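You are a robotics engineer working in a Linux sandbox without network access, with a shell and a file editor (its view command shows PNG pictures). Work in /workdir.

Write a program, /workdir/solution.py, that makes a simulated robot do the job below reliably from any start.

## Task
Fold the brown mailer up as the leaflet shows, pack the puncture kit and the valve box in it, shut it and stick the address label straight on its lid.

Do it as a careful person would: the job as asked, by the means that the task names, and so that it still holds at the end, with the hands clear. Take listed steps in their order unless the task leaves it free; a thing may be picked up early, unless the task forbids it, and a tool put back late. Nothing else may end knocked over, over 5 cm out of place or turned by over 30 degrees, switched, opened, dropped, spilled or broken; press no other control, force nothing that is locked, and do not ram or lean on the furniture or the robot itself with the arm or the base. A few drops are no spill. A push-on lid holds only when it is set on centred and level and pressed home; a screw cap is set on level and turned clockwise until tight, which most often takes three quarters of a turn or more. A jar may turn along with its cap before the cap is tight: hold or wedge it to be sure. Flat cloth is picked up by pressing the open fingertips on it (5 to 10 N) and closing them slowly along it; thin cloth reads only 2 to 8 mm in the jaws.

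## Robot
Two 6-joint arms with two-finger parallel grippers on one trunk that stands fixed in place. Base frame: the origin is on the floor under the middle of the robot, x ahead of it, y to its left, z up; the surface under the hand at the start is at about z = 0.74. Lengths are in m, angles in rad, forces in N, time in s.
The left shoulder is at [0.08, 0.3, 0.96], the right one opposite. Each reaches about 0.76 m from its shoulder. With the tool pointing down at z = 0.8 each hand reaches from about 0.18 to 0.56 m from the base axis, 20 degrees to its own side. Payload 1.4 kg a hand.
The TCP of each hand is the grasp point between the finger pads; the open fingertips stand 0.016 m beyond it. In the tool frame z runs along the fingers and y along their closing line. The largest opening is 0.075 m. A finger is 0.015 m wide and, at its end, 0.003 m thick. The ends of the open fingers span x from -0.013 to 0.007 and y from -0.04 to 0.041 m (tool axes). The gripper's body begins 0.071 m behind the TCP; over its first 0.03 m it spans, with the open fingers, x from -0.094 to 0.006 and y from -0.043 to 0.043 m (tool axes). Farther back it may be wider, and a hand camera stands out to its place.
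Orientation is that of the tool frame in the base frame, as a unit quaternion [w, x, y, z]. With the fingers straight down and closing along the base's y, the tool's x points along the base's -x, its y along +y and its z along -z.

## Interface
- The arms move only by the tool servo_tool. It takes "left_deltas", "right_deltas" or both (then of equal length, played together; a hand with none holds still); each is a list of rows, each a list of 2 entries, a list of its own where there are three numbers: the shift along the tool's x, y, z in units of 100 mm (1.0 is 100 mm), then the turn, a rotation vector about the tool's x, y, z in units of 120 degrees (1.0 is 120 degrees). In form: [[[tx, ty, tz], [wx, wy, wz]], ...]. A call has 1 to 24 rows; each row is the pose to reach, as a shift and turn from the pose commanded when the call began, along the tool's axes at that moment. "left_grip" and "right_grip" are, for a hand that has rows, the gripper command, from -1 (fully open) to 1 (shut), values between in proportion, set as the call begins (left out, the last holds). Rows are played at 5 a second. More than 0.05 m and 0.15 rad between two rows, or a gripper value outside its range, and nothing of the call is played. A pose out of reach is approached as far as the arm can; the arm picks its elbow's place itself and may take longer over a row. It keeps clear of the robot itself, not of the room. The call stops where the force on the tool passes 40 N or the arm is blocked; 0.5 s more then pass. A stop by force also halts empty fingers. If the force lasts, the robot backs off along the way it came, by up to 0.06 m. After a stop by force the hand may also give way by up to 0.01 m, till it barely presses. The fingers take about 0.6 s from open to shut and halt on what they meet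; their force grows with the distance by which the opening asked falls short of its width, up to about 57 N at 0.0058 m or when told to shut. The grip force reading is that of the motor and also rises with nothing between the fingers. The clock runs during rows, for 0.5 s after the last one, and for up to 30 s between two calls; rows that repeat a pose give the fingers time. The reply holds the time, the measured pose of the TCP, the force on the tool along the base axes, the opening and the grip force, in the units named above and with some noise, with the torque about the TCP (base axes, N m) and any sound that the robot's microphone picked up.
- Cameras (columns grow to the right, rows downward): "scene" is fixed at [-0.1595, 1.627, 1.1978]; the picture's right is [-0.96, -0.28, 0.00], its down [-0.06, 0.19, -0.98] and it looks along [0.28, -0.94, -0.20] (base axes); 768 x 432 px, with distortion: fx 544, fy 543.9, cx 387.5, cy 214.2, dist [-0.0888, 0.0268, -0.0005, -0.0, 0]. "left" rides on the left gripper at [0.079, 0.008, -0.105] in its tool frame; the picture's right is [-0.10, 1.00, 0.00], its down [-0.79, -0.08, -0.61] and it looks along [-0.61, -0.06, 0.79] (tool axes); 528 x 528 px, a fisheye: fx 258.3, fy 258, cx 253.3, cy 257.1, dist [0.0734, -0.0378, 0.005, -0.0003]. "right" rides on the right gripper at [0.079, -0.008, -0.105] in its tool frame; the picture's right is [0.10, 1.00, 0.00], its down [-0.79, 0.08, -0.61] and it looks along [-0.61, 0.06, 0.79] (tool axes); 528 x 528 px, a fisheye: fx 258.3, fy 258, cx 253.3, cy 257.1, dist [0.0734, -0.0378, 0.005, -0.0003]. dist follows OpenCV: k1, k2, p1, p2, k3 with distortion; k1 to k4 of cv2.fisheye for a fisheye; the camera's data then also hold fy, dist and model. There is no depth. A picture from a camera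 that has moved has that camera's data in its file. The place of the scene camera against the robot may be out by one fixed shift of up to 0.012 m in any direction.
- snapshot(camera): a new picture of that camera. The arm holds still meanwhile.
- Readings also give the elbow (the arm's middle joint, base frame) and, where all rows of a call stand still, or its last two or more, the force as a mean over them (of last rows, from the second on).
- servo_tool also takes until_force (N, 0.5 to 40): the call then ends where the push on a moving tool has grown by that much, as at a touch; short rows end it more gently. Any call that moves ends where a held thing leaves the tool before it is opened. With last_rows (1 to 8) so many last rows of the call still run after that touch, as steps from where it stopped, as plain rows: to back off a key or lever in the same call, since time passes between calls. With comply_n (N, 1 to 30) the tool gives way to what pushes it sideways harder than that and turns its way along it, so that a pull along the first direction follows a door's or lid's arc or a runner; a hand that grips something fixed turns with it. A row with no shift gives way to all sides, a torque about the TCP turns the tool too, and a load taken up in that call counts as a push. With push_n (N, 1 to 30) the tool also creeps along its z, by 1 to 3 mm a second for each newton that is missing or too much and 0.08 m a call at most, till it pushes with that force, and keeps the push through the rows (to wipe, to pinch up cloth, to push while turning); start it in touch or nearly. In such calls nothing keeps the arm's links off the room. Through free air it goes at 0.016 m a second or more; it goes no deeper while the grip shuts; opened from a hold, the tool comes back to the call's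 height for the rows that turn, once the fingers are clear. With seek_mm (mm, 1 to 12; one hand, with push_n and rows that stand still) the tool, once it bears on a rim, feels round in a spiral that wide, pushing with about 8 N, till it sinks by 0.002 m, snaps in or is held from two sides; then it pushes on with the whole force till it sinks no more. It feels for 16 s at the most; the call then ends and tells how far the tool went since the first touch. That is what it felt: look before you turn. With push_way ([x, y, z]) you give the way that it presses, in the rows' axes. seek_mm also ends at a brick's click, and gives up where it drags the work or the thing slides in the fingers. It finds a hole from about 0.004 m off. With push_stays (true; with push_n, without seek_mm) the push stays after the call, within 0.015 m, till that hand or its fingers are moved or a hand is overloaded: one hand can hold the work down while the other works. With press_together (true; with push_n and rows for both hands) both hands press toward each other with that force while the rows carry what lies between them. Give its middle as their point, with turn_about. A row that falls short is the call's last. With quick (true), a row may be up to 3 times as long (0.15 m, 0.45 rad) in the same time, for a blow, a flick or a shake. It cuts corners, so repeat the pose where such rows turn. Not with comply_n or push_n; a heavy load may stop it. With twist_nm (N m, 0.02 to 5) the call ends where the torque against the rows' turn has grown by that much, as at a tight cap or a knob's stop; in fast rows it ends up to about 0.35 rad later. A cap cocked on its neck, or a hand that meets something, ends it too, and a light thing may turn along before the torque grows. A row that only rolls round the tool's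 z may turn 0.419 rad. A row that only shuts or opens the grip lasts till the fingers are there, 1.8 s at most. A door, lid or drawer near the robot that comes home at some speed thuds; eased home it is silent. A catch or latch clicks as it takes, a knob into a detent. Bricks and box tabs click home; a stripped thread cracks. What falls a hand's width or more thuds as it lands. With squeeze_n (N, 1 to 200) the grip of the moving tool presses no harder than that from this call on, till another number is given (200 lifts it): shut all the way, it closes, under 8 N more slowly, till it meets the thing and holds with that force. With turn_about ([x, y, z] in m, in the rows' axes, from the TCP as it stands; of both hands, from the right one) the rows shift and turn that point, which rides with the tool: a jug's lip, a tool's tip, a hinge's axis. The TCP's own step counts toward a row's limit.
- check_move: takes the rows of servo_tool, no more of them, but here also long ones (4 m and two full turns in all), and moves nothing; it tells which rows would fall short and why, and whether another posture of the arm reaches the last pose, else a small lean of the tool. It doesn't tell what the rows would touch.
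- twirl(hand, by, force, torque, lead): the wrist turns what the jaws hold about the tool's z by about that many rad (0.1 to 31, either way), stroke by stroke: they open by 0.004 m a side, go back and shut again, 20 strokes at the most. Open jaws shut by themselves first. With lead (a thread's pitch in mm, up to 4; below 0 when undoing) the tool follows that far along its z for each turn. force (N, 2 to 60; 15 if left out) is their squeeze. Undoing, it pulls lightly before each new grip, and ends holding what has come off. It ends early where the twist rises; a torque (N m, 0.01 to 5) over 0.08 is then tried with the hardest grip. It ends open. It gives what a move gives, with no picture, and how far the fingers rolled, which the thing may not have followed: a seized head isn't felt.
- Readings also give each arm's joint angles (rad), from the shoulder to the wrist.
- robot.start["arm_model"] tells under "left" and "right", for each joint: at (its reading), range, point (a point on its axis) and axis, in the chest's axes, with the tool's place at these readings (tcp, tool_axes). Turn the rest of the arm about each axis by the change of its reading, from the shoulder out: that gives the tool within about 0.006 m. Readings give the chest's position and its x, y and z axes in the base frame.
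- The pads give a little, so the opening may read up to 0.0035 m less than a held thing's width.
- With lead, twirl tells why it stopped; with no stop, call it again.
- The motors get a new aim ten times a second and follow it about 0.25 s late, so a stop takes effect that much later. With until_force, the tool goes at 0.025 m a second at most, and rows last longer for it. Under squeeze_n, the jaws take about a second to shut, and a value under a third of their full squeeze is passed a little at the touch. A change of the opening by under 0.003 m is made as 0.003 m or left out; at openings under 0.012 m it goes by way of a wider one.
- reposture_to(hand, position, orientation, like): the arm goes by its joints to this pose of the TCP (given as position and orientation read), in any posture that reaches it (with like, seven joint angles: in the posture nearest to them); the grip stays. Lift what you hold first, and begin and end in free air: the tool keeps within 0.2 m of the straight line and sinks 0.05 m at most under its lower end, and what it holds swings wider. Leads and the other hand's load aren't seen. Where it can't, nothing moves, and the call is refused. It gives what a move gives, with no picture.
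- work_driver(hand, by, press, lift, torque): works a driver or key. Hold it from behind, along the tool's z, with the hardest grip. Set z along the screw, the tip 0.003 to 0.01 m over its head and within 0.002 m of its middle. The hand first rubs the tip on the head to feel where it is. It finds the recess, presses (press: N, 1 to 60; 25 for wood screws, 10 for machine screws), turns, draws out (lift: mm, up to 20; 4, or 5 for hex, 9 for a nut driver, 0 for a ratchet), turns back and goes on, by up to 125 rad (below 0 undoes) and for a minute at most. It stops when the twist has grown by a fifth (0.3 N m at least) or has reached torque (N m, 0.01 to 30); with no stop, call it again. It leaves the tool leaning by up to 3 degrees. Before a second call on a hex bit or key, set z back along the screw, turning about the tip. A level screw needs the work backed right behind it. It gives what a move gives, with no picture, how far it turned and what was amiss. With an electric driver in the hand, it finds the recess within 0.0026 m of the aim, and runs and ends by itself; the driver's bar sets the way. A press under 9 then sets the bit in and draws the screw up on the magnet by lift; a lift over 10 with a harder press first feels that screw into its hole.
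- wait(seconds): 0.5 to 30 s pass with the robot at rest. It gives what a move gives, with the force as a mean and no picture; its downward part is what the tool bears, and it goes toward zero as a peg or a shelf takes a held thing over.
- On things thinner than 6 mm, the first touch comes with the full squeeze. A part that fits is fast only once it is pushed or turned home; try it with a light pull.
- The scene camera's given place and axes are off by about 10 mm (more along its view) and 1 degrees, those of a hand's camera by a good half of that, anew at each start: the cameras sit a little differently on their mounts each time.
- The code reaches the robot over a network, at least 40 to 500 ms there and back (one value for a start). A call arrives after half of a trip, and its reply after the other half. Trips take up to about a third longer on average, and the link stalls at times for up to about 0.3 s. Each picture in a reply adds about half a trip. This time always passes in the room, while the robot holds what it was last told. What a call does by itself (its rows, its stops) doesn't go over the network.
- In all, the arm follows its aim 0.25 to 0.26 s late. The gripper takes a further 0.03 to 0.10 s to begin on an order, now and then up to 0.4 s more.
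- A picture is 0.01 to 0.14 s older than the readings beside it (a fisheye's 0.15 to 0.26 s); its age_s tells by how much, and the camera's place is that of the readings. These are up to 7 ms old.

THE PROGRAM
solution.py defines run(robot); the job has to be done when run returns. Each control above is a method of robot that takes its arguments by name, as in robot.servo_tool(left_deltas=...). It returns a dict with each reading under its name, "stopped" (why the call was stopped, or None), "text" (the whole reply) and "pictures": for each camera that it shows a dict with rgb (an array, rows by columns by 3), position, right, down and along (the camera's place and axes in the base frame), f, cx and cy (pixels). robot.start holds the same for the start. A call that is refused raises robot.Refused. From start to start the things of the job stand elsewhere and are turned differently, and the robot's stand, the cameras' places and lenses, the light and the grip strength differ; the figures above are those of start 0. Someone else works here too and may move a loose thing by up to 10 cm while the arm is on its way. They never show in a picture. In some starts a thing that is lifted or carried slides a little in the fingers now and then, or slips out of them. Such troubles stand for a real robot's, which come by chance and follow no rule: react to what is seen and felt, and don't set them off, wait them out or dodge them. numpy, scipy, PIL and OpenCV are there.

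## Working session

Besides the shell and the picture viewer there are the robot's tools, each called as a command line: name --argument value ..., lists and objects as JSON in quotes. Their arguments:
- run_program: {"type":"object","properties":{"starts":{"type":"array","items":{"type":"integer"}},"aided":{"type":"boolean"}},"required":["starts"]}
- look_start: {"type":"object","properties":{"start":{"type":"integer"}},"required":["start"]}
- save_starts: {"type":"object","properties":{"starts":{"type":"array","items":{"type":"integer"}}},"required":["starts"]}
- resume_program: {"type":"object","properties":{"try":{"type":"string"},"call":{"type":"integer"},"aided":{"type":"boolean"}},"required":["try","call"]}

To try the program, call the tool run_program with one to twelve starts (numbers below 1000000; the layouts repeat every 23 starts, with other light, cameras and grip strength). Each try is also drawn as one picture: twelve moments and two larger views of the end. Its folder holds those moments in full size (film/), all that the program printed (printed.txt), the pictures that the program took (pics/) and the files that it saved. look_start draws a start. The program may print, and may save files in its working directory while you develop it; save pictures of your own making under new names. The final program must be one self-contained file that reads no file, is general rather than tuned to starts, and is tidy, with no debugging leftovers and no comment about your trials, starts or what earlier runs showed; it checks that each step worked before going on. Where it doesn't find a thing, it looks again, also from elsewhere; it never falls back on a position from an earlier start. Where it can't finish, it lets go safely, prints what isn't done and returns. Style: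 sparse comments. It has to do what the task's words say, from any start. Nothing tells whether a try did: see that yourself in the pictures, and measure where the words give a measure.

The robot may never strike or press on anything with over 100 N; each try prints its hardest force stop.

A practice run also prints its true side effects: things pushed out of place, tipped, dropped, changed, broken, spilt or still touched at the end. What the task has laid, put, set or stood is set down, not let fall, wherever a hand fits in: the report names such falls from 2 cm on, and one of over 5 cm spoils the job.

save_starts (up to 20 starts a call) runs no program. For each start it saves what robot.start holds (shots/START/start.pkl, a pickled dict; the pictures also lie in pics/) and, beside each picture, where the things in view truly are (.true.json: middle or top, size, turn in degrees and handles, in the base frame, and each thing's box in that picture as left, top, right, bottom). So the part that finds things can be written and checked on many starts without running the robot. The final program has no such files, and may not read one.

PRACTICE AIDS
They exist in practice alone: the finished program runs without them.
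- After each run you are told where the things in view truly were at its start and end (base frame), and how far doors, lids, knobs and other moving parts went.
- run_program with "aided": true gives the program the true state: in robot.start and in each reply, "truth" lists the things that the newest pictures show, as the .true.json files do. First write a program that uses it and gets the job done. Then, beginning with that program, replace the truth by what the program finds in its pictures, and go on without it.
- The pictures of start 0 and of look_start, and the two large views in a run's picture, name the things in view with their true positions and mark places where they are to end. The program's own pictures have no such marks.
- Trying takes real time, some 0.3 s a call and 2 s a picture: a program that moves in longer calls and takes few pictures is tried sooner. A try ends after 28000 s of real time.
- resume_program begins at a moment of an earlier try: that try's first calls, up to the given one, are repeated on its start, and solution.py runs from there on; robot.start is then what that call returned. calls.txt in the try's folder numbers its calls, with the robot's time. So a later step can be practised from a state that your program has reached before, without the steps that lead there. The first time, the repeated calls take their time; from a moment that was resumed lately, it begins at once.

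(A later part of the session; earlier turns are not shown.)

```bash
cd /workdir/dev && wc -l *.py && cat build.sh && cat p1_arm.py p0_dev.py
```

```text
    24 dry.py
    32 e15.py
    38 e16.py
    17 e17.py
    28 e18.py
    22 fitarm.py
    53 fitcol.py
    45 geo.py
    23 lay.py
    22 meas.py
    48 off.py
    51 p0_dev.py
   376 p1_arm.py
   340 p2_eyes.py
   217 p3_room.py
   228 p4_plan.py
   743 p5_steps.py
   126 p6_survey.py
   216 p7_job.py
    13 pics.py
    18 show.py
    66 vis0.py
    72 x_common.py
  2818 total
#!/bin/bash
# build.sh main.py [run mark]
cd /workdir/dev
cat p1_arm.py p0_dev.py p[2-9]_*.py x_common.py $1 > ../solution.py
if [ -n "$2" ]; then f=$(ls ../runs/$(printf %03d $2)_*/$3.pkl); echo "RESUME = '$(base64 -w0 $f)'" >> ../solution.py; echo $f; grep -h "MARK $3" $(dirname $f)/log.txt; fi
python3 -c "import ast;ast.parse(open('../solution.py').read())"
"""Fold the mailer, pack it, shut it and label it."""
import re
from collections import namedtuple
from copy import copy
from functools import cached_property, partial
from heapq import heappop, heappush
from itertools import product

import cv2
import numpy as np
from scipy.ndimage import map_coordinates
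from scipy.sparse import coo_matrix
from scipy.sparse.csgraph import dijkstra
from scipy.spatial.transform import Rotation

MM = 1e-3
TABLE = 0.74
HANDS = ("left", "right")
UP = np.array([0.0, 0.0, 1.0])
DOWN = np.diag([-1.0, 1.0, -1.0])
SLACK = np.zeros((2, 3))


class Snag(Exception):
    """A move didn't go as planned."""


class Moved(Snag):
    """A thing is no longer where the plan had it."""


class Missing(Snag):
    """A thing has to be looked for."""


class GiveUp(Exception):
    """The job can't be finished."""


def vec(*a):
    return np.array(a, float)


def norm(v):
    return np.linalg.norm(v, axis=-1)


def unit(v):
    return v / np.maximum(norm(v), 1e-12)[..., None]


def about(k, angle):
    """Rotation matrices about axis k, for one angle or an array of them."""
    i, j = (k + 1) % 3, (k + 2) % 3
    R = np.zeros(np.shape(angle) + (3, 3))
    R[..., k, k] = 1
    R[..., i, i] = R[..., j, j] = np.cos(angle)
    R[..., j, i] = np.sin(angle)
    R[..., i, j] = -R[..., j, i]
    return R


rx, ry, rz = (partial(about, k) for k in range(3))


def apply(R, v):
    return (R @ v[..., None])[..., 0]


def rot(w):
    return cv2.Rodrigues(np.asarray(w, float))[0]


def rotvec(R):
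    return Rotation.from_matrix(R).as_rotvec()


rad, deg = np.radians, np.degrees


def polar(angle):
    return vec(np.cos(rad(angle)), np.sin(rad(angle)))


def wrench(force, at=(0, 0, 0)):
    """A force, and its torque about the point from which at is measured."""
    return np.array([force, np.cross(at, force)], float)


def tool(heading=0.0, pitch=0.0, lean=0.0):
    """Fingers down, the gripper's bulge toward heading; pitch swings the fingertips that way, lean to its left."""
    return rz(rad(heading)) @ rx(rad(lean)) @ ry(-rad(pitch)) @ DOWN


# ---------------------------------------------------------------- arms

UPPER, FORE, BEND, WRIST = 0.264, 0.25224, 0.24017, 0.0739
TIP = vec(0, 0, 0.016)
HAND = vec(0.044, 0, 0.1666) + TIP
LOW = vec(-2.58, -1.535, 0.035, -1.535, 0.035, -2.059)
HIGH = vec(3.02, 2.059, 3.054, 1.535, 3.106, 2.059)
STIFFNESS = vec(80, 80, 80, 14, 20, 10)
# The give beyond the motors, which the readings don't show.
FLEX = vec(1.3, 1.3, 2, 13, 15, 10) * 1e-3
FRICTION = vec(4.2, 12, 10, 6.5, 5.5, 6) * 1e-3
# Per arm: joint offsets, sag, backlash, camera shift, camera turn.
CAL_MEAN = np.r_[np.zeros(6), FLEX, 3e-3, 1e-3, 1e-3, 3e-3, 2e-3, 7e-3, np.zeros(6)]
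CAL_SD = np.r_[[0.03] * 6, 1e-5, 1e-3, 2e-3, 8e-3, 0.01, 6e-3, [2e-3] * 5, 3e-3, [3.5e-3] * 3, [7e-3] * 3]


def foot(side):
    return vec(0.06, 0.3 * side, 0.96)


def chain(side, q):
    """A point on each joint's axis, the axes, and the tool's orientation; side is 1 (left) or -1 (right)."""
    Z = rz(-side * q[..., 0])
    shoulder = foot(side) + 0.02 * Z[..., 0]
    elbow = shoulder + UPPER * (Z @ ry(q[..., 1]))[..., 2]
    knuckle = elbow + FORE * (Z @ ry(q[..., 1] + q[..., 2] - BEND))[..., 2]
    A = Z @ ry(q[..., 1] + q[..., 2] + q[..., 3])
    wrist = knuckle + WRIST * A[..., 2]
    R = A @ rx(-side * (q[..., 4] - np.pi / 2)) @ rz(-side * q[..., 5])
    points = np.stack([shoulder - 0.02 * Z[..., 0], shoulder, elbow, knuckle, wrist, wrist], -2)
    return points, np.stack([-side * Z[..., 2], Z[..., 1], Z[..., 1], Z[..., 1], -side * A[..., 0], -side * R[..., 2]], -2), R


def forward(side, q):
    """Fingertip pose for joint angles q."""
    points, _, R = chain(side, q)
    return points[..., 5, :] + R @ HAND, R


def inverse(side, tip, R):
    """Joint angles for a fingertip pose; the elbow is left straight where it is out of reach."""
    w = tip - R @ HAND - foot(side)
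    heading = np.arctan2(w[..., 1], w[..., 0])
    B = rz(-heading) @ R
    c = np.arctan2(B[..., 0, 2], B[..., 2, 2]) % (2 * np.pi)
    C = ry(-c) @ B
    r, z = norm(w[..., :2]) - 0.02 - WRIST * np.sin(c), w[..., 2] - WRIST * np.cos(c)
    e = np.arccos(np.clip((r * r + z * z - UPPER ** 2 - FORE ** 2) / (2 * UPPER * FORE), -1, 1))
    a = np.arctan2(r, z) - np.arctan2(FORE * np.sin(e), UPPER + FORE * np.cos(e))
    return np.stack([-side * heading, a, e + BEND, c - a - e - BEND,
                     np.pi / 2 - side * np.arctan2(-C[..., 1, 2], C[..., 2, 2]),
                     -side * np.arctan2(-C[..., 0, 1], C[..., 0, 0])], -1)


def leeway(q):
    """How far the joints are from their stops and the elbow from straight, in rad."""
    return np.minimum(np.minimum(q - LOW, HIGH - q).min(-1), (q[..., 2] - BEND) / 4 - 0.02)


def joint_axes(side, q):
    return chain(side, q)[:2]


def jacobian(side, q, point):
    points, axes = joint_axes(side, q)
    return np.cross(axes, point - points).T


def joint_loads(side, q, push):
    points, axes, R = chain(side, q)
    lever = (points[..., 5, :] + R @ HAND)[..., None, :] - points
    return (axes * (np.cross(lever, push[..., :1, :]) + push[..., 1:, :])).sum(-1)


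def gravity_torque(side, q):
    points, axes = joint_axes(side, q)
    tip, R = forward(side, q)
    centres = [(points[k] + points[k + 1]) / 2 for k in (1, 2, 3)] + [points[4], tip + R @ vec(-0.044, 0, -0.126)]
    torque = np.zeros(6)
    for k, (mass, centre) in enumerate(zip((1.47, 0.98, 0.47, 0.4, 0.8), centres)):
        torque[:k + 2] += 9.81 * mass * np.cross(axes, centre - points)[:k + 2, 2]
    return torque


class Arm:
    def __init__(self, name, start):
        self.name, self.side = name, 1 if name == "left" else -1
        self.cal = CAL_MEAN.copy()
        self.way = np.zeros(6)
        self.bias = np.zeros(6)
        self.lead = np.zeros(6)
        self.push, self.load = SLACK, np.zeros(6)
        self.grip, self.adrift, self.cargo = -1.0, False, None
        model, picture = start["arm_model"][name], start["pictures"][name]
        R = Rotation.from_matrix(np.array(model["tool_axes"]).T).as_matrix()
        tip = np.array(model["tcp"]) + vec(0, 0, 0.96) + R @ TIP
        self.command = tip, R
        self.q = inverse(self.side, tip, R)
        self.aim = self.command
        view = View(picture)
        self.mount = R.T @ (view.p - tip), R.T @ view.R
        self.read(start)

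    def read(self, reply):
        q = np.array(reply[self.name + "_joint angles"])[[0, 1, 3, 4, 5, 6]]
        tip, R = forward(self.side, q)
        tcp = tip - R @ TIP
        J = jacobian(self.side, q, tcp)
        q = q + J.T @ np.linalg.solve(J @ J.T + 0.02 * np.eye(3), np.array(reply[self.name + "_position"]) - tcp)
        step = q - self.q
        self.way = np.clip(self.way + np.where(np.abs(step) > 0.0015, step / 0.005, 0), -1, 1)
        self.q = q
        self.gap = reply[self.name + "_finger_gap"]
        self.force = np.array(reply[self.name + "_force"])

    def slack(self, q, way, cal=None):
        """True joint angles less those read."""
        cal = self.cal if cal is None else cal
        return cal[:6] - cal[6:12] * gravity_torque(self.side, q) - cal[12:18] * way

    @property
    def pose(self):
        return forward(self.side, self.q + self.slack(self.q, self.way) - FLEX * self.load)

    @property
    def tip(self):
        return self.pose[0]

    def reaches(self, tip, R, margin=0.1):
        return leeway(inverse(self.side, tip, R)) > margin

    def joints_for(self, tip, R):
        q = inverse(self.side, tip, R)
        if leeway(q) < -0.019:
            raise Snag(f"the {self.name} hand can't reach {np.round(tip, 3)}")
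        return q - self.slack(q, 0)

    def commands(self, poses, pushes):
        """Commanded poses that make the soft, sticky joints follow the given true poses."""
        wanted = [self.joints_for(*self.aim)] + [self.joints_for(*pose) for pose in poses]
        out = []
        for k, (pose, push) in enumerate(zip(poses, pushes), 1):
            self.lead = np.clip(self.lead + (wanted[k] - wanted[k - 1]) / 0.001, -1, 1)
            self.load = joint_loads(self.side, wanted[k], push)
            q = wanted[k] + self.lead * (0.9 * FRICTION + self.cal[12:18]) + self.bias + self.load * (1 / STIFFNESS + FLEX)
            out.append(np.clip(q, LOW + 0.004, HIGH - 0.004))
        self.aim, self.push = poses[-1], pushes[-1]
        return [forward(self.side, q) for q in out]

    def rows(self, commands):
        tip0, R0 = self.command
        tcp0 = tip0 - R0 @ TIP
        return [[list(R0.T @ (tip - R @ TIP - tcp0) / 0.1), list(rotvec(R0.T @ R) / rad(120))] for tip, R in commands]

    def lose_command(self):
        """After a call that was cut short, take the command to lie where the arm is."""
        self.command = forward(self.side, self.q)
        self.push, self.load, self.lead = SLACK, np.zeros(6), np.zeros(6)
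        self.aim, self.adrift = self.pose, True

    def shortfall(self, way):
        """The further force along way that would bring the fingertip to its aim."""
        give = ((jacobian(self.side, self.q, self.aim[0]).T @ way) ** 2 / STIFFNESS).sum()
        return (self.aim[0] - self.tip) @ way / give

    def miss(self):
        """Joint angles still to go to the aim."""
        return self.joints_for(*self.aim) + self.cal[12:18] * self.way - self.q


def resample(tracks, speed, rest=1):
    """Equal-length tracks of (tip, R, push) waypoints, cut into rows that ease in and out."""
    spans = np.full(len(tracks[0]) - 1, 1e-3)
    for track in tracks:
        for k, (a, b) in enumerate(zip(track, track[1:])):
            spans[k] = max(spans[k], norm(b[0] - a[0]) / (speed / 5), norm(rotvec(a[1].T @ b[1])) / min(speed + 0.03, 0.11),
                           norm(b[2] - a[2]) @ vec(0.4, 5))
    marks = np.r_[0, np.cumsum(spans)]
    ramp = min(speed / 0.03, marks[-1] ** 0.5)
    count = int(np.ceil(marks[-1] + ramp))
    pace = np.minimum(1, np.minimum(np.arange(count) + 1, count - np.arange(count)) / (ramp + 1))
    along = np.r_[np.cumsum(pace) / pace.sum() * marks[-1], [marks[-1]] * rest]
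    out = []
    for track in tracks:
        rows = []
        for s in along:
            k = min(np.searchsorted(marks, s, side="right") - 1, len(spans) - 1)
            t, a, b = (s - marks[k]) / spans[k], track[k], track[k + 1]
            rows.append((a[0] + t * (b[0] - a[0]), a[1] @ rot(t * rotvec(a[1].T @ b[1])), a[2] + t * (b[2] - a[2])))
        out.append(rows)
    return out


class Body:
    """Both arms, moved in true fingertip poses."""

    def __init__(self, robot):
        self.robot = robot
        self.left, self.right = self.arms = [Arm(name, robot.start) for name in HANDS]
        self.reply, self.clicks = robot.start, 0

    def take(self, reply):
        for arm in self.arms:
            arm.read(reply)
        self.reply = reply
        self.clicks += reply["text"].count("click")

    def play(self, paths, speed=0.12, grips=None, rest=1, **options):
        """paths: arm -> waypoints (tip, R[, push]); a push is the wrench that the fingertip is to exert."""
        arms = list(paths)
        tracks = [[(*arm.aim, arm.push)] + [(w[0], w[1], w[2] if len(w) > 2 else SLACK) for w in paths[arm]]
                  for arm in arms]
        commands = {arm: arm.commands([r[:2] for r in rows], [r[2] for r in rows])
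                    for arm, rows in zip(arms, resample(tracks, speed, rest))}
        for arm, grip in (grips or {}).items():
            arm.grip = float(np.clip(grip, -1, 1))
        return self.send(commands, **options)

    def send(self, commands, again=3, **options):
        count = len(next(iter(commands.values())))
        for part in np.array_split(np.arange(count), -(-count // 24)):
            call = dict(options)
            for arm, poses in commands.items():
                call[arm.name + "_deltas"] = arm.rows([poses[k] for k in part])
                call[arm.name + "_grip"] = arm.grip
                arm.command = poses[part[-1]]
            self.take(self.robot.servo_tool(**call))
            trace(self, list(commands))  # DEV
            stopped = self.reply["stopped"]
            row = re.search(r"row (\d+).*left the tool", stopped or "")
            if row and again and all(arm.cargo is None for arm in self.arms):
                return self.send(self.rejoin(commands, part[min(int(row[1]), len(part)) - 1]), again - 1, **options)
            if stopped or "out of reach" in self.reply["text"]:
                for arm in self.arms if stopped else commands:
                    arm.lose_command()
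                raise Snag(stopped or "out of reach")

    def rejoin(self, commands, row):
        """A stop has reset both arms' commands: the rows that lead back to them and go on from the given one."""
        rest = {arm: commands[arm][row:] if arm in commands else [arm.command] for arm in self.arms}
        for arm in self.arms:
            arm.command, arm.adrift = forward(arm.side, arm.q), True
        back = resample([[(*arm.command, SLACK), (*rest[arm][0], SLACK)] for arm in self.arms], 0.06, 0)
        count = max(map(len, rest.values()))
        return {arm: [r[:2] for r in rows] + (rest[arm] * count)[:count] for arm, rows in zip(self.arms, back)}

    def resync(self, arm):
        """In free air: make the robot's commanded pose the one that is reckoned with here."""
        tip, R = arm.command = forward(arm.side, arm.q)
        self.take(self.robot.reposture_to(hand=arm.name, position=list(tip - R @ TIP), like=self.reply[arm.name + "_joint angles"],
                                          orientation=list(np.roll(Rotation.from_matrix(R).as_quat(), 1))))
        arm.aim, arm.bias, arm.adrift = arm.pose, np.zeros(6), False

    def move(self, arm, tip, R=None, push=(0, 0, 0), grip=None, **options):
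        R = arm.aim[1] if R is None else R
        return self.play({arm: [(tip, R, wrench(push))]}, grips=None if grip is None else {arm: grip}, **options)

    def shift(self, arm, by, **options):
        return self.move(arm, arm.aim[0] + by, **options)

    def settle(self, *arms, within=2.5 * MM, tries=2):
        """In free air: nudge each joint on through its friction till the fingertip is at its aim."""
        for _ in range(tries):
            commands = {}
            for arm in arms:
                if norm(arm.tip - arm.aim[0]) < within:
                    continue
                miss = arm.miss()
                moving = np.abs(miss) > 0.0012
                onward = moving & (np.sign(miss) == np.sign(arm.lead))
                arm.bias = np.clip(arm.bias + np.where(onward, 0.8, 0.4 * moving) * miss, -0.012, 0.012)
                arm.lead = np.where(moving, np.sign(miss), arm.lead)
                commands[arm] = arm.commands([arm.aim], [arm.push]) * 2
            if not commands:
                break
            self.send(commands)

    def rebase(self, arm, cal):
        """A new calibration; the aim is renamed so that the arm stays put."""
        q = arm.joints_for(*arm.aim)
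        arm.cal = cal
        arm.aim = forward(arm.side, q + arm.slack(q, 0))


# DEV-ONLY helpers
import pickle, time, sys
FRESH = []
np.set_printoptions(precision=1, suppress=True, linewidth=220)
LOG = open("log.txt", "w")
REC = []
TRUTH = {}
CALLS = [0]
def log(*a): print(*a, file=LOG, flush=True)
def trace(body, arms):
    r = body.reply
    sh = E.shape if "E" in globals() else None
    for arm in arms:
        p, R = arm.pose
        RM = rz(E.x[2])
        log(CALLS[0], arm.name[0], RM.T @ (p - [E.x[0], E.x[1], TABLE]) * 1e3, "e", RM.T @ (p - arm.aim[0]) * 1e3, "F", np.round(RM.T @ arm.force), "g %.1f/%.0f" % (arm.gap * 1e3, r[arm.name + "_grasp_force"]), ("w" + str(deg(RM.T @ rotvec(R @ arm.aim[1].T)))) if norm(rotvec(R @ arm.aim[1].T)) > 0.025 else "", angles(r) if arm is arms[-1] else "")
        REC.append((CALLS[0], arm.name, inverse(arm.side, *arm.command), arm.q.copy(), arm.way.copy(), arm.lead.copy(), arm.push.copy(), arm.force.copy()))
    extra = [l for l in r["text"].split("\n") if not l.startswith(("time_s", "left_", "right_", "chest", "left joints", "stops so far", "right joints", "head pan"))]
    if extra or r["stopped"]: log("   !!", r["stopped"], extra)
TNAME = {"front wall": "front", "back wall": "back", "lid": "lid", "tuck flap": "tuck"}
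for s_, e_ in (("right", "_r"), ("left", "_l")):
    for a_, b_ in (("front ear", "front_ear"), ("back ear", "back_ear"), ("outer wall", "outer"), ("wall top", "top"), ("inner wall", "inner"), ("lid wing", "wing")): TNAME[s_ + " " + a_] = b_ + e_
LASTT = {}
def angles(r):
    out = []
    for t in r.get("truth") or []:
        if t["name"][13:] in TNAME:
            k, v = TNAME[t["name"][13:]], round(t["now"])
            if abs(LASTT.get(k, 0) - v) >= 1: out.append(f"{k}={v}"); LASTT[k] = v
        elif t["name"] in ("brown mailer", "puncture kit", "valve box", "address label"):
            v = (round(t["centre"][0] * 1e3), round(t["centre"][1] * 1e3), round(t["centre"][2] * 1e3), round(t["yaw"]), t["tilt"])
            if LASTT.get(t["name"]) != v: out.append(f"{t['name'].split()[-1]}={v}"); LASTT[t["name"]] = v
    return " ".join(out)
class Spy:
    def __init__(s, robot):
        s.robot = robot; s.start = robot.start; s.Refused = robot.Refused; s.note(robot.start)
    def note(s, r):
        FRESH.clear()
        for t in r.get("truth") or []:
            k = TNAME.get(t["name"][13:], t["name"]) if t["name"].startswith("brown") else t["name"]; TRUTH[k] = t; FRESH.append(k)
    def __getattr__(s, name):
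        def call(**kw):
            r = getattr(s.robot, name)(**kw); CALLS[0] += 1; s.note(r)
            if name == "snapshot":
                log(CALLS[0], "snap", kw["camera"], angles(r))
            return r
        return call
def true_pose():
    t = TRUTH["brown mailer"]; return vec(t["centre"][0], t["centre"][1], rad(t["yaw"]))
```

```bash
cd /workdir/dev && cat p2_eyes.py
```

```text
# ---------------------------------------------------------------- cameras

class View:
    """A hand camera's picture, with its fisheye model and pose."""

    def __init__(self, picture):
        self.p = np.array(picture["position"], float)
        self.R = Rotation.from_matrix(np.array([picture[k] for k in ("right", "down", "along")]).T).as_matrix()
        self.f, self.c = vec(picture["f"], picture["fy"]), vec(picture["cx"], picture["cy"])
        self.k = np.array(picture["dist"], float)
        self.rgb = cv2.GaussianBlur(np.asarray(picture["rgb"], np.float32), (0, 0), 0.7)
        self.clear = np.ones(self.rgb.shape[:2], np.uint8)

    @cached_property
    def light(self):
        return self.rgb.mean(2)

    @cached_property
    def brown(self):
        return self.rgb[..., 0] - self.rgb[..., 2]

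    @cached_property
    def tint(self):
        """About 0.55 on the card and 0 on the table."""
        return self.brown / (self.light + 8)

    @cached_property
    def red(self):
        """Above 0 on red, below 0 on green, about 0 on card and table."""
        return self.rgb @ np.float32([1, -2, 1]) / (self.light + 15)

    @cached_property
    def glow(self):
        return np.log(self.light + 30)

    def stretch(self, angle):
        s = angle * angle
        return 1 + s * (self.k[0] + s * (self.k[1] + s * (self.k[2] + s * self.k[3])))

    def project(self, points):
        X = (points - self.p) @ self.R
        r = np.maximum(np.hypot(X[..., 0], X[..., 1]), 1e-12)
        angle = np.minimum(np.arctan2(r, X[..., 2]), 1.7)
        return X[..., :2] * (angle * self.stretch(angle) / r)[..., None] * self.f + self.c

    def rays(self, pixels):
        m = (pixels - self.c) / self.f
        d = np.maximum(norm(m), 1e-9)
        angle = d
        for _ in range(6):
            angle = d / self.stretch(angle)
        return np.concatenate([m * (np.sin(angle) / d)[..., None], np.cos(angle)[..., None]], -1) @ self.R.T

    def on_level(self, pixels, z):
        d = self.rays(pixels)
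        return self.p + d * ((z - self.p[2]) / np.minimum(d[..., 2], -1e-3))[..., None]

    def inside(self, pixels):
        """Whether the pixels show the room, not the robot's own arms or the lens's rim."""
        return (norm((pixels - self.c) / self.f) < 1.13) & (self.sample(self.clear, pixels) > 0)

    def slope(self, points, normal):
        """By how many pixels the points move along the normals for each metre that they move."""
        return np.stack([((self.project(points + d) - self.project(points)) * normal).sum(1) for d in np.eye(3) * 1e-5], 1) / 1e-5

    def blot(self, centres, radii):
        """Mark what these balls hide."""
        for centre, radius in zip(centres, radii):
            ray = unit(centre - self.p)
            if ray @ self.R[:, 2] > np.cos(1.2 + np.arcsin(min(radius / norm(centre - self.p), 1))):
                across = unit(np.cross(ray, self.R[:, 0] + 0.01))
                rim = centre + radius * polar(np.arange(0, 360, 22.5)).T @ [across, np.cross(ray, across)]
                cv2.fillPoly(self.clear, [np.int32(self.project(rim).round())], 0)

    def sample(self, image, pixels):
        return map_coordinates(image, [pixels[..., 1], pixels[..., 0]], order=1)


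# ---------------------------------------------------------------- the mailer's shape

CARD = 3.0


def blank_panels():
    """name: (parent, point on the crease, its axis, outline), in mm on the flat blank."""
    def both(half):
        return half + [(-x, y) for x, y in half[::-1]]

    panels = {
        "base": (None, None, None, both([(83.2, -61.5), (83.2, 61.5)])),
        "front": ("base", (0, -61.5), (-1, 0), both([(12, -116.5), (80, -116.5), (80, -61.5)])),
        "back": ("base", (0, 61.5), (1, 0), both([(80, 61.5), (80, 116.5)])),
        "lid": ("back", (0, 116.5), (1, 0), both([(72.5, 116.5), (72.5, 236.2)])),
        "tuck": ("lid", (0, 236.2), (1, 0), both([(68, 236.2), (68, 266), (62.3, 278.4), (50, 283.8)])),
    }
    ear = [(80, 64), (136.7, 64), (136.7, 100.5), (111, 112.8), (80, 114.8)]
    sides = {
        "front_ear": ("front", 80, [(x, -y) for x, y in ear[::-1]]),
        "back_ear": ("back", 80, ear),
        "outer": ("base", 83.2, [(83.2, -61.5), (138.3, -61.5), (138.3, 61.5), (83.2, 61.5)]),
        "top": ("outer", 138.3, [(138.3, -59.5), (145.1, -59.2), (145.1, 59.2), (138.3, 59.5)]),
        "inner": ("top", 145.1, [(145.1, -59.2), (198.6, -56.5), (198.6, 56.5), (145.1, 59.2)]),
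        "wing": ("lid", 72, [(72, 120), (82, 124), (94, 132.3), (106.8, 149), (117.8, 170), (118, 213), (72, 229.3)]),
    }
    for s, end in ((1, "_r"), (-1, "_l")):
        for name, (parent, x, outline) in sides.items():
            panels[name + end] = (parent + end * (parent in sides), (s * x, 0), (0, -s),
                                  [(s * x, y) for x, y in outline[::s]])
    return panels


PANELS = blank_panels()
NAMES = list(PANELS)
# The state is x, y, yaw, the crease angles, and how far the whole is rocked about the back crease.
INDEX = {name: k for k, name in enumerate(NAMES + ["rock"])}
STATE = 2 + len(INDEX)
PARENT = [INDEX.get(PANELS[name][0]) for name in NAMES]
OUTLINES = [np.array(PANELS[name][3]) * MM for name in NAMES]
MOVES_WITH = np.eye(len(NAMES), dtype=bool)
for _k, _parent in enumerate(PARENT[1:], 1):
    MOVES_WITH[_k] |= MOVES_WITH[_parent]
SLOTS = [vec(x, y, 0) * MM for x in (-77.6, 77.6) for y in (-31.5, 31.5)]


def edge_samples():
    panel, points, outward = [], [], []
    for k, outline in enumerate(OUTLINES):
        for a, b in zip(outline, np.roll(outline, -1, 0)):
            notch = NAMES[k] == "front" and abs(a[0] + b[0]) < MM and abs(a[0]) < 20 * MM
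            count = 0 if notch else int(norm(b - a) / (5 * MM))
            for t in (np.arange(count) + 0.5) / max(count, 1):
                panel.append(k)
                points.append([*(a + t * (b - a)), 0])
                outward.append(unit(vec(b[1] - a[1], a[0] - b[0], 0)))
    return np.array(panel), np.array(points), np.array(outward)


EDGE_PANEL, EDGE_POINT, EDGE_OUT = edge_samples()


class Shape:
    """The mailer at a state: a pose for the mid-plane of each panel."""

    def __init__(self, state):
        middle, flat, hinge = vec(*state[:2], TABLE + CARD / 2 * MM), rz(state[2]), vec(*PANELS["back"][1], 0) * MM
        self.R = [flat @ rx(-state[-1])]
        self.t = [middle + (flat - self.R[0]) @ hinge]
        self.pivot, self.axis = [middle], [UP]
        for k, name in enumerate(NAMES[1:], 1):
            R, t = self.R[PARENT[k]], self.t[PARENT[k]]
            point, axis = vec(*PANELS[name][1], 0) * MM, vec(*PANELS[name][2], 0)
            turned = R @ rot(axis * state[2 + k])
            self.R.append(turned)
            self.t.append(t + R @ point - turned @ point)
            self.pivot.append(t + R @ point)
            self.axis.append(R @ axis)
        self.R, self.t, self.pivot, self.axis = map(np.array, (self.R, self.t, self.pivot, self.axis))

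    def at(self, name, x, y, z=0.0):
        return self.t[INDEX[name]] + self.R[INDEX[name]] @ vec(x, y, z) * MM

    def first_hit(self, origin, rays):
        """Distance to, and number of, the first panel on each ray (-1 for none)."""
        best, which = np.full(len(rays), np.inf), np.full(len(rays), -1)
        for k, outline in enumerate(OUTLINES):
            o, d = (origin - self.t[k]) @ self.R[k], rays @ self.R[k]
            reach = -o[2] / np.where(np.abs(d[:, 2]) < 1e-9, 1e-9, d[:, 2])
            hit = o[:2] + reach[:, None] * d[:, :2]
            along = np.roll(outline, -1, 0) - outline
            normal = np.c_[along[:, 1], -along[:, 0]]
            ok = (reach > 0) & (reach < best) & np.all(hit @ normal.T <= (outline * normal).sum(1) + 1e-12, 1)
            best[ok], which[ok] = reach[ok], k
        return best, which

    def edges(self, view):
        """Visible edge points: sample numbers, places, pixels, outward image normals, and the panel behind."""
        R = self.R[EDGE_PANEL]
        points = np.einsum("nij,nj->ni", R, EDGE_POINT) + self.t[EDGE_PANEL]
        out, up = np.einsum("nij,nj->ni", R, EDGE_OUT), R[:, :, 2]
        sight = unit(points - view.p)
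        across = unit(np.cross(np.cross(out, up), sight))
        across *= np.where((across * out).sum(1) < 0, -1, 1)[:, None]
        reach, _ = self.first_hit(view.p, sight)
        seen = reach > norm(points - view.p) - 4 * MM
        points = points + up * np.sign((across * up).sum(1))[:, None] * CARD / 2 * MM
        pixels = view.project(points)
        along = view.project(points + np.cross(out, up) * MM) - pixels
        normal = unit(np.c_[along[:, 1], -along[:, 0]])
        normal *= np.sign(((view.project(points + across * MM) - pixels) * normal).sum(1))[:, None]
        k = np.flatnonzero(seen & view.inside(pixels) & (norm(along) > 0.2))
        behind = self.first_hit(view.p, view.rays(pixels[k] + 2 * normal[k]))[1]
        further = self.first_hit(view.p, view.rays(pixels[k] + 7 * normal[k]))[1]
        return k, points[k], pixels[k], normal[k], np.where(behind < 0, further, behind)

    def motion(self, points, panels):
        """How points on the given panels move with the state."""
        swing = np.cross(self.axis[None], points[:, None] - self.pivot[None])
        return np.concatenate([np.broadcast_to(np.eye(3)[:2], (len(points), 2, 3)), swing * MOVES_WITH[panels][..., None],
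                               -swing[:, [INDEX["back"]]]], 1)


# ---------------------------------------------------------------- estimating

CAL = len(CAL_MEAN)
PLAY_SD = vec(1.5, 1.5, 1.5, 2.5, 2.5, 4) * 1e-3


def peak(score, steps):
    """Sub-step place and height of each row's maximum."""
    rows, k = np.arange(len(score)), np.clip(score.argmax(1), 1, score.shape[1] - 2)
    a, b, c = score[rows, k - 1], score[rows, k], score[rows, k + 1]
    return steps[k] + (steps[1] - steps[0]) * np.clip((a - c) / np.minimum(2 * (a - 2 * b + c), -1e-6), -1, 1), b


class Eyes:
    """One Gaussian belief over the mailer's state and both arms' calibration, refined by every picture."""

    def __init__(self, body):
        self.body = body
        self.x = np.r_[np.zeros(STATE), CAL_MEAN, CAL_MEAN]
        self.P = np.diag(np.r_[np.full(STATE, 1e-4), CAL_SD, CAL_SD] ** 2)
        self.lens = {arm: self.view(arm, body.robot.start["pictures"][arm.name]) for arm in body.arms}

    @property
    def shape(self):
        return Shape(self.x[:STATE])

    def cal_slice(self, arm):
        start = STATE + CAL * (arm.side < 0)
        return slice(start, start + CAL)

    def doubt(self, k, sd, value=None):
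        self.P[k, :] = self.P[:, k] = 0
        self.P[k, k] = sd ** 2
        if value is not None:
            self.x[k] = value

    def expect(self, sd=8, **angles):
        for name, angle in angles.items():
            self.doubt(2 + INDEX[name], rad(sd), None if angle is None else rad(angle))

    def moved(self, shift=3 * MM, turn=2, pose=(None,) * 3):
        for k, sd in enumerate((shift, shift, rad(turn))):
            self.doubt(k, sd, pose[k])

    def angle(self, name):
        return deg(self.x[2 + INDEX[name]])

    def view(self, arm, picture=None):
        picture = picture or self.body.robot.snapshot(camera=arm.name)["pictures"][arm.name]
        view = View(picture)
        R = view.R @ arm.mount[1].T
        view.arm, view.way, view.gap, view.load = arm, arm.way.copy(), arm.gap, arm.load
        view.q = inverse(arm.side, view.p - R @ arm.mount[0], R)
        view.p, view.R = self.camera(view, arm.cal, np.zeros(6))
        centres = np.vstack([balls(a.side, inverse(a.side, *a.pose), a.gap) for a in self.body.arms])
        ahead = norm(centres - view.p) > 0.065
        view.blot(centres[ahead], np.tile(RADII, 2)[ahead] + 1.5 * MM)
        record(self, view, picture)  # DEV
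        return view

    def camera(self, view, cal, play):
        arm = view.arm
        tip, R = forward(arm.side, view.q + arm.slack(view.q, view.way, cal) - FLEX * view.load + play)
        return tip + R @ (arm.mount[0] + cal[18:21]), R @ rot(cal[21:24]) @ arm.mount[1]

    def camera_motion(self, view):
        """How the camera shifts and turns with the calibration and with the joints' play."""
        points, axes = joint_axes(view.arm.side, view.q)
        joints = np.c_[np.cross(axes, view.p - points), axes].T
        R, none = view.R @ view.arm.mount[1].T, np.zeros((3, 3))
        sag = gravity_torque(view.arm.side, view.q)
        return np.hstack([joints, -joints * sag, -joints * view.way, np.vstack([R, none]), np.vstack([none, R])]), joints

    def worth(self, view):
        """How much a picture from there would tell about the state."""
        shape = self.shape
        k, points, _, normal, behind = shape.edges(view)
        J = np.einsum("nkj,nj->nk", shape.motion(points, EDGE_PANEL[k]), view.slope(points, normal)) * np.where(behind < 0, 0.2, 0.08)[:, None]
        return np.linalg.slogdet(np.eye(STATE) + self.P[:STATE, :STATE] @ J.T @ J)[1]

    def outline_matches(self, view, shape, reach):
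        """Points of the outline against the background, and the pixels where the picture has them."""
        k, points, pixels, normal, behind = shape.edges(view)
        free = behind < 0
        k, points, pixels, normal = k[free], points[free], pixels[free], normal[free]
        steps = np.arange(-reach - 3, reach + 3.1, 0.5)
        line = pixels[:, None] + normal[:, None] * steps[None, :, None]
        brown, light = view.sample(view.brown, line), view.sample(view.light, line)
        tint = brown / (light + 8)
        card = (tint[:, :-12] > 0.3) & (light[:, :-12] > 45) & (tint[:, 12:] < 0.6 * tint[:, :-12])
        score = np.where(card & (light[:, 12:] > 0.45 * light[:, :-12]), brown[:, 4:-8] - brown[:, 8:-4], 0)
        offset, height = peak(score * np.exp(-0.5 * (steps[6:-6] / (1.5 * reach)) ** 2), steps[6:-6])
        ok = height > 8
        return EDGE_PANEL[k][ok], points[ok], normal[ok], (pixels + normal * offset[:, None])[ok]

    def fit(self, views, reaches=(12, 8, 5, 3, 3)):
        """Refine the belief so that the model's edges lie on those in the views."""
        n = len(self.x)
        prior = np.r_[self.x, np.zeros(6 * len(views))]
        info = np.diag(np.r_[np.zeros(n), np.tile(PLAY_SD ** -2, len(views))])
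        info[:n, :n] = np.linalg.inv(self.P)
        x = prior.copy()

        def place(i, view):
            view.p, view.R = self.camera(view, x[self.cal_slice(view.arm)], x[n + 6 * i:n + 6 * i + 6])

        for reach in reaches:
            shape, found = Shape(x[:STATE]), []
            for i, view in enumerate(views):
                place(i, view)
                panels, points, normal, target = self.outline_matches(view, shape, reach)
                found.append((panels, np.einsum("nji,nj->ni", shape.R[panels], points - shape.t[panels]), normal, target))
            for _ in range(3):
                shape, H, g, errors = Shape(x[:STATE]), info.copy(), info @ (x - prior), []
                for i, (view, (panels, local, normal, target)) in enumerate(zip(views, found)):
                    place(i, view)
                    points = np.einsum("nij,nj->ni", shape.R[panels], local) + shape.t[panels]
                    error = ((view.project(points) - target) * normal).sum(1)
                    slope = view.slope(points, normal)
                    by_camera = -np.c_[slope, np.cross(points - view.p, slope)]
                    by_cal, by_play = self.camera_motion(view)
                    J = np.zeros((len(points), len(x)))
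                    J[:, :STATE] = np.einsum("nkj,nj->nk", shape.motion(points, panels), slope)
                    J[:, self.cal_slice(view.arm)] = by_camera @ by_cal
                    J[:, n + 6 * i:n + 6 * i + 6] = by_camera @ by_play
                    scale = np.hypot(reach / 5, 0.4 * MM * norm(slope))
                    weight = 1 / (1 + (error / scale) ** 2) / (2 * scale) ** 2
                    H += J.T @ (J * weight[:, None])
                    g += J.T @ (weight * error)
                    errors.append(error / scale)
                x -= np.linalg.solve(H, g)
        for i, view in enumerate(views):
            place(i, view)
        self.x, self.P = x[:n], np.linalg.inv(H)[:n, :n]
        for arm in self.body.arms:
            self.body.rebase(arm, self.x[self.cal_slice(arm)].copy())
        return int((np.abs(np.concatenate(errors)) < 1.5).sum())
```

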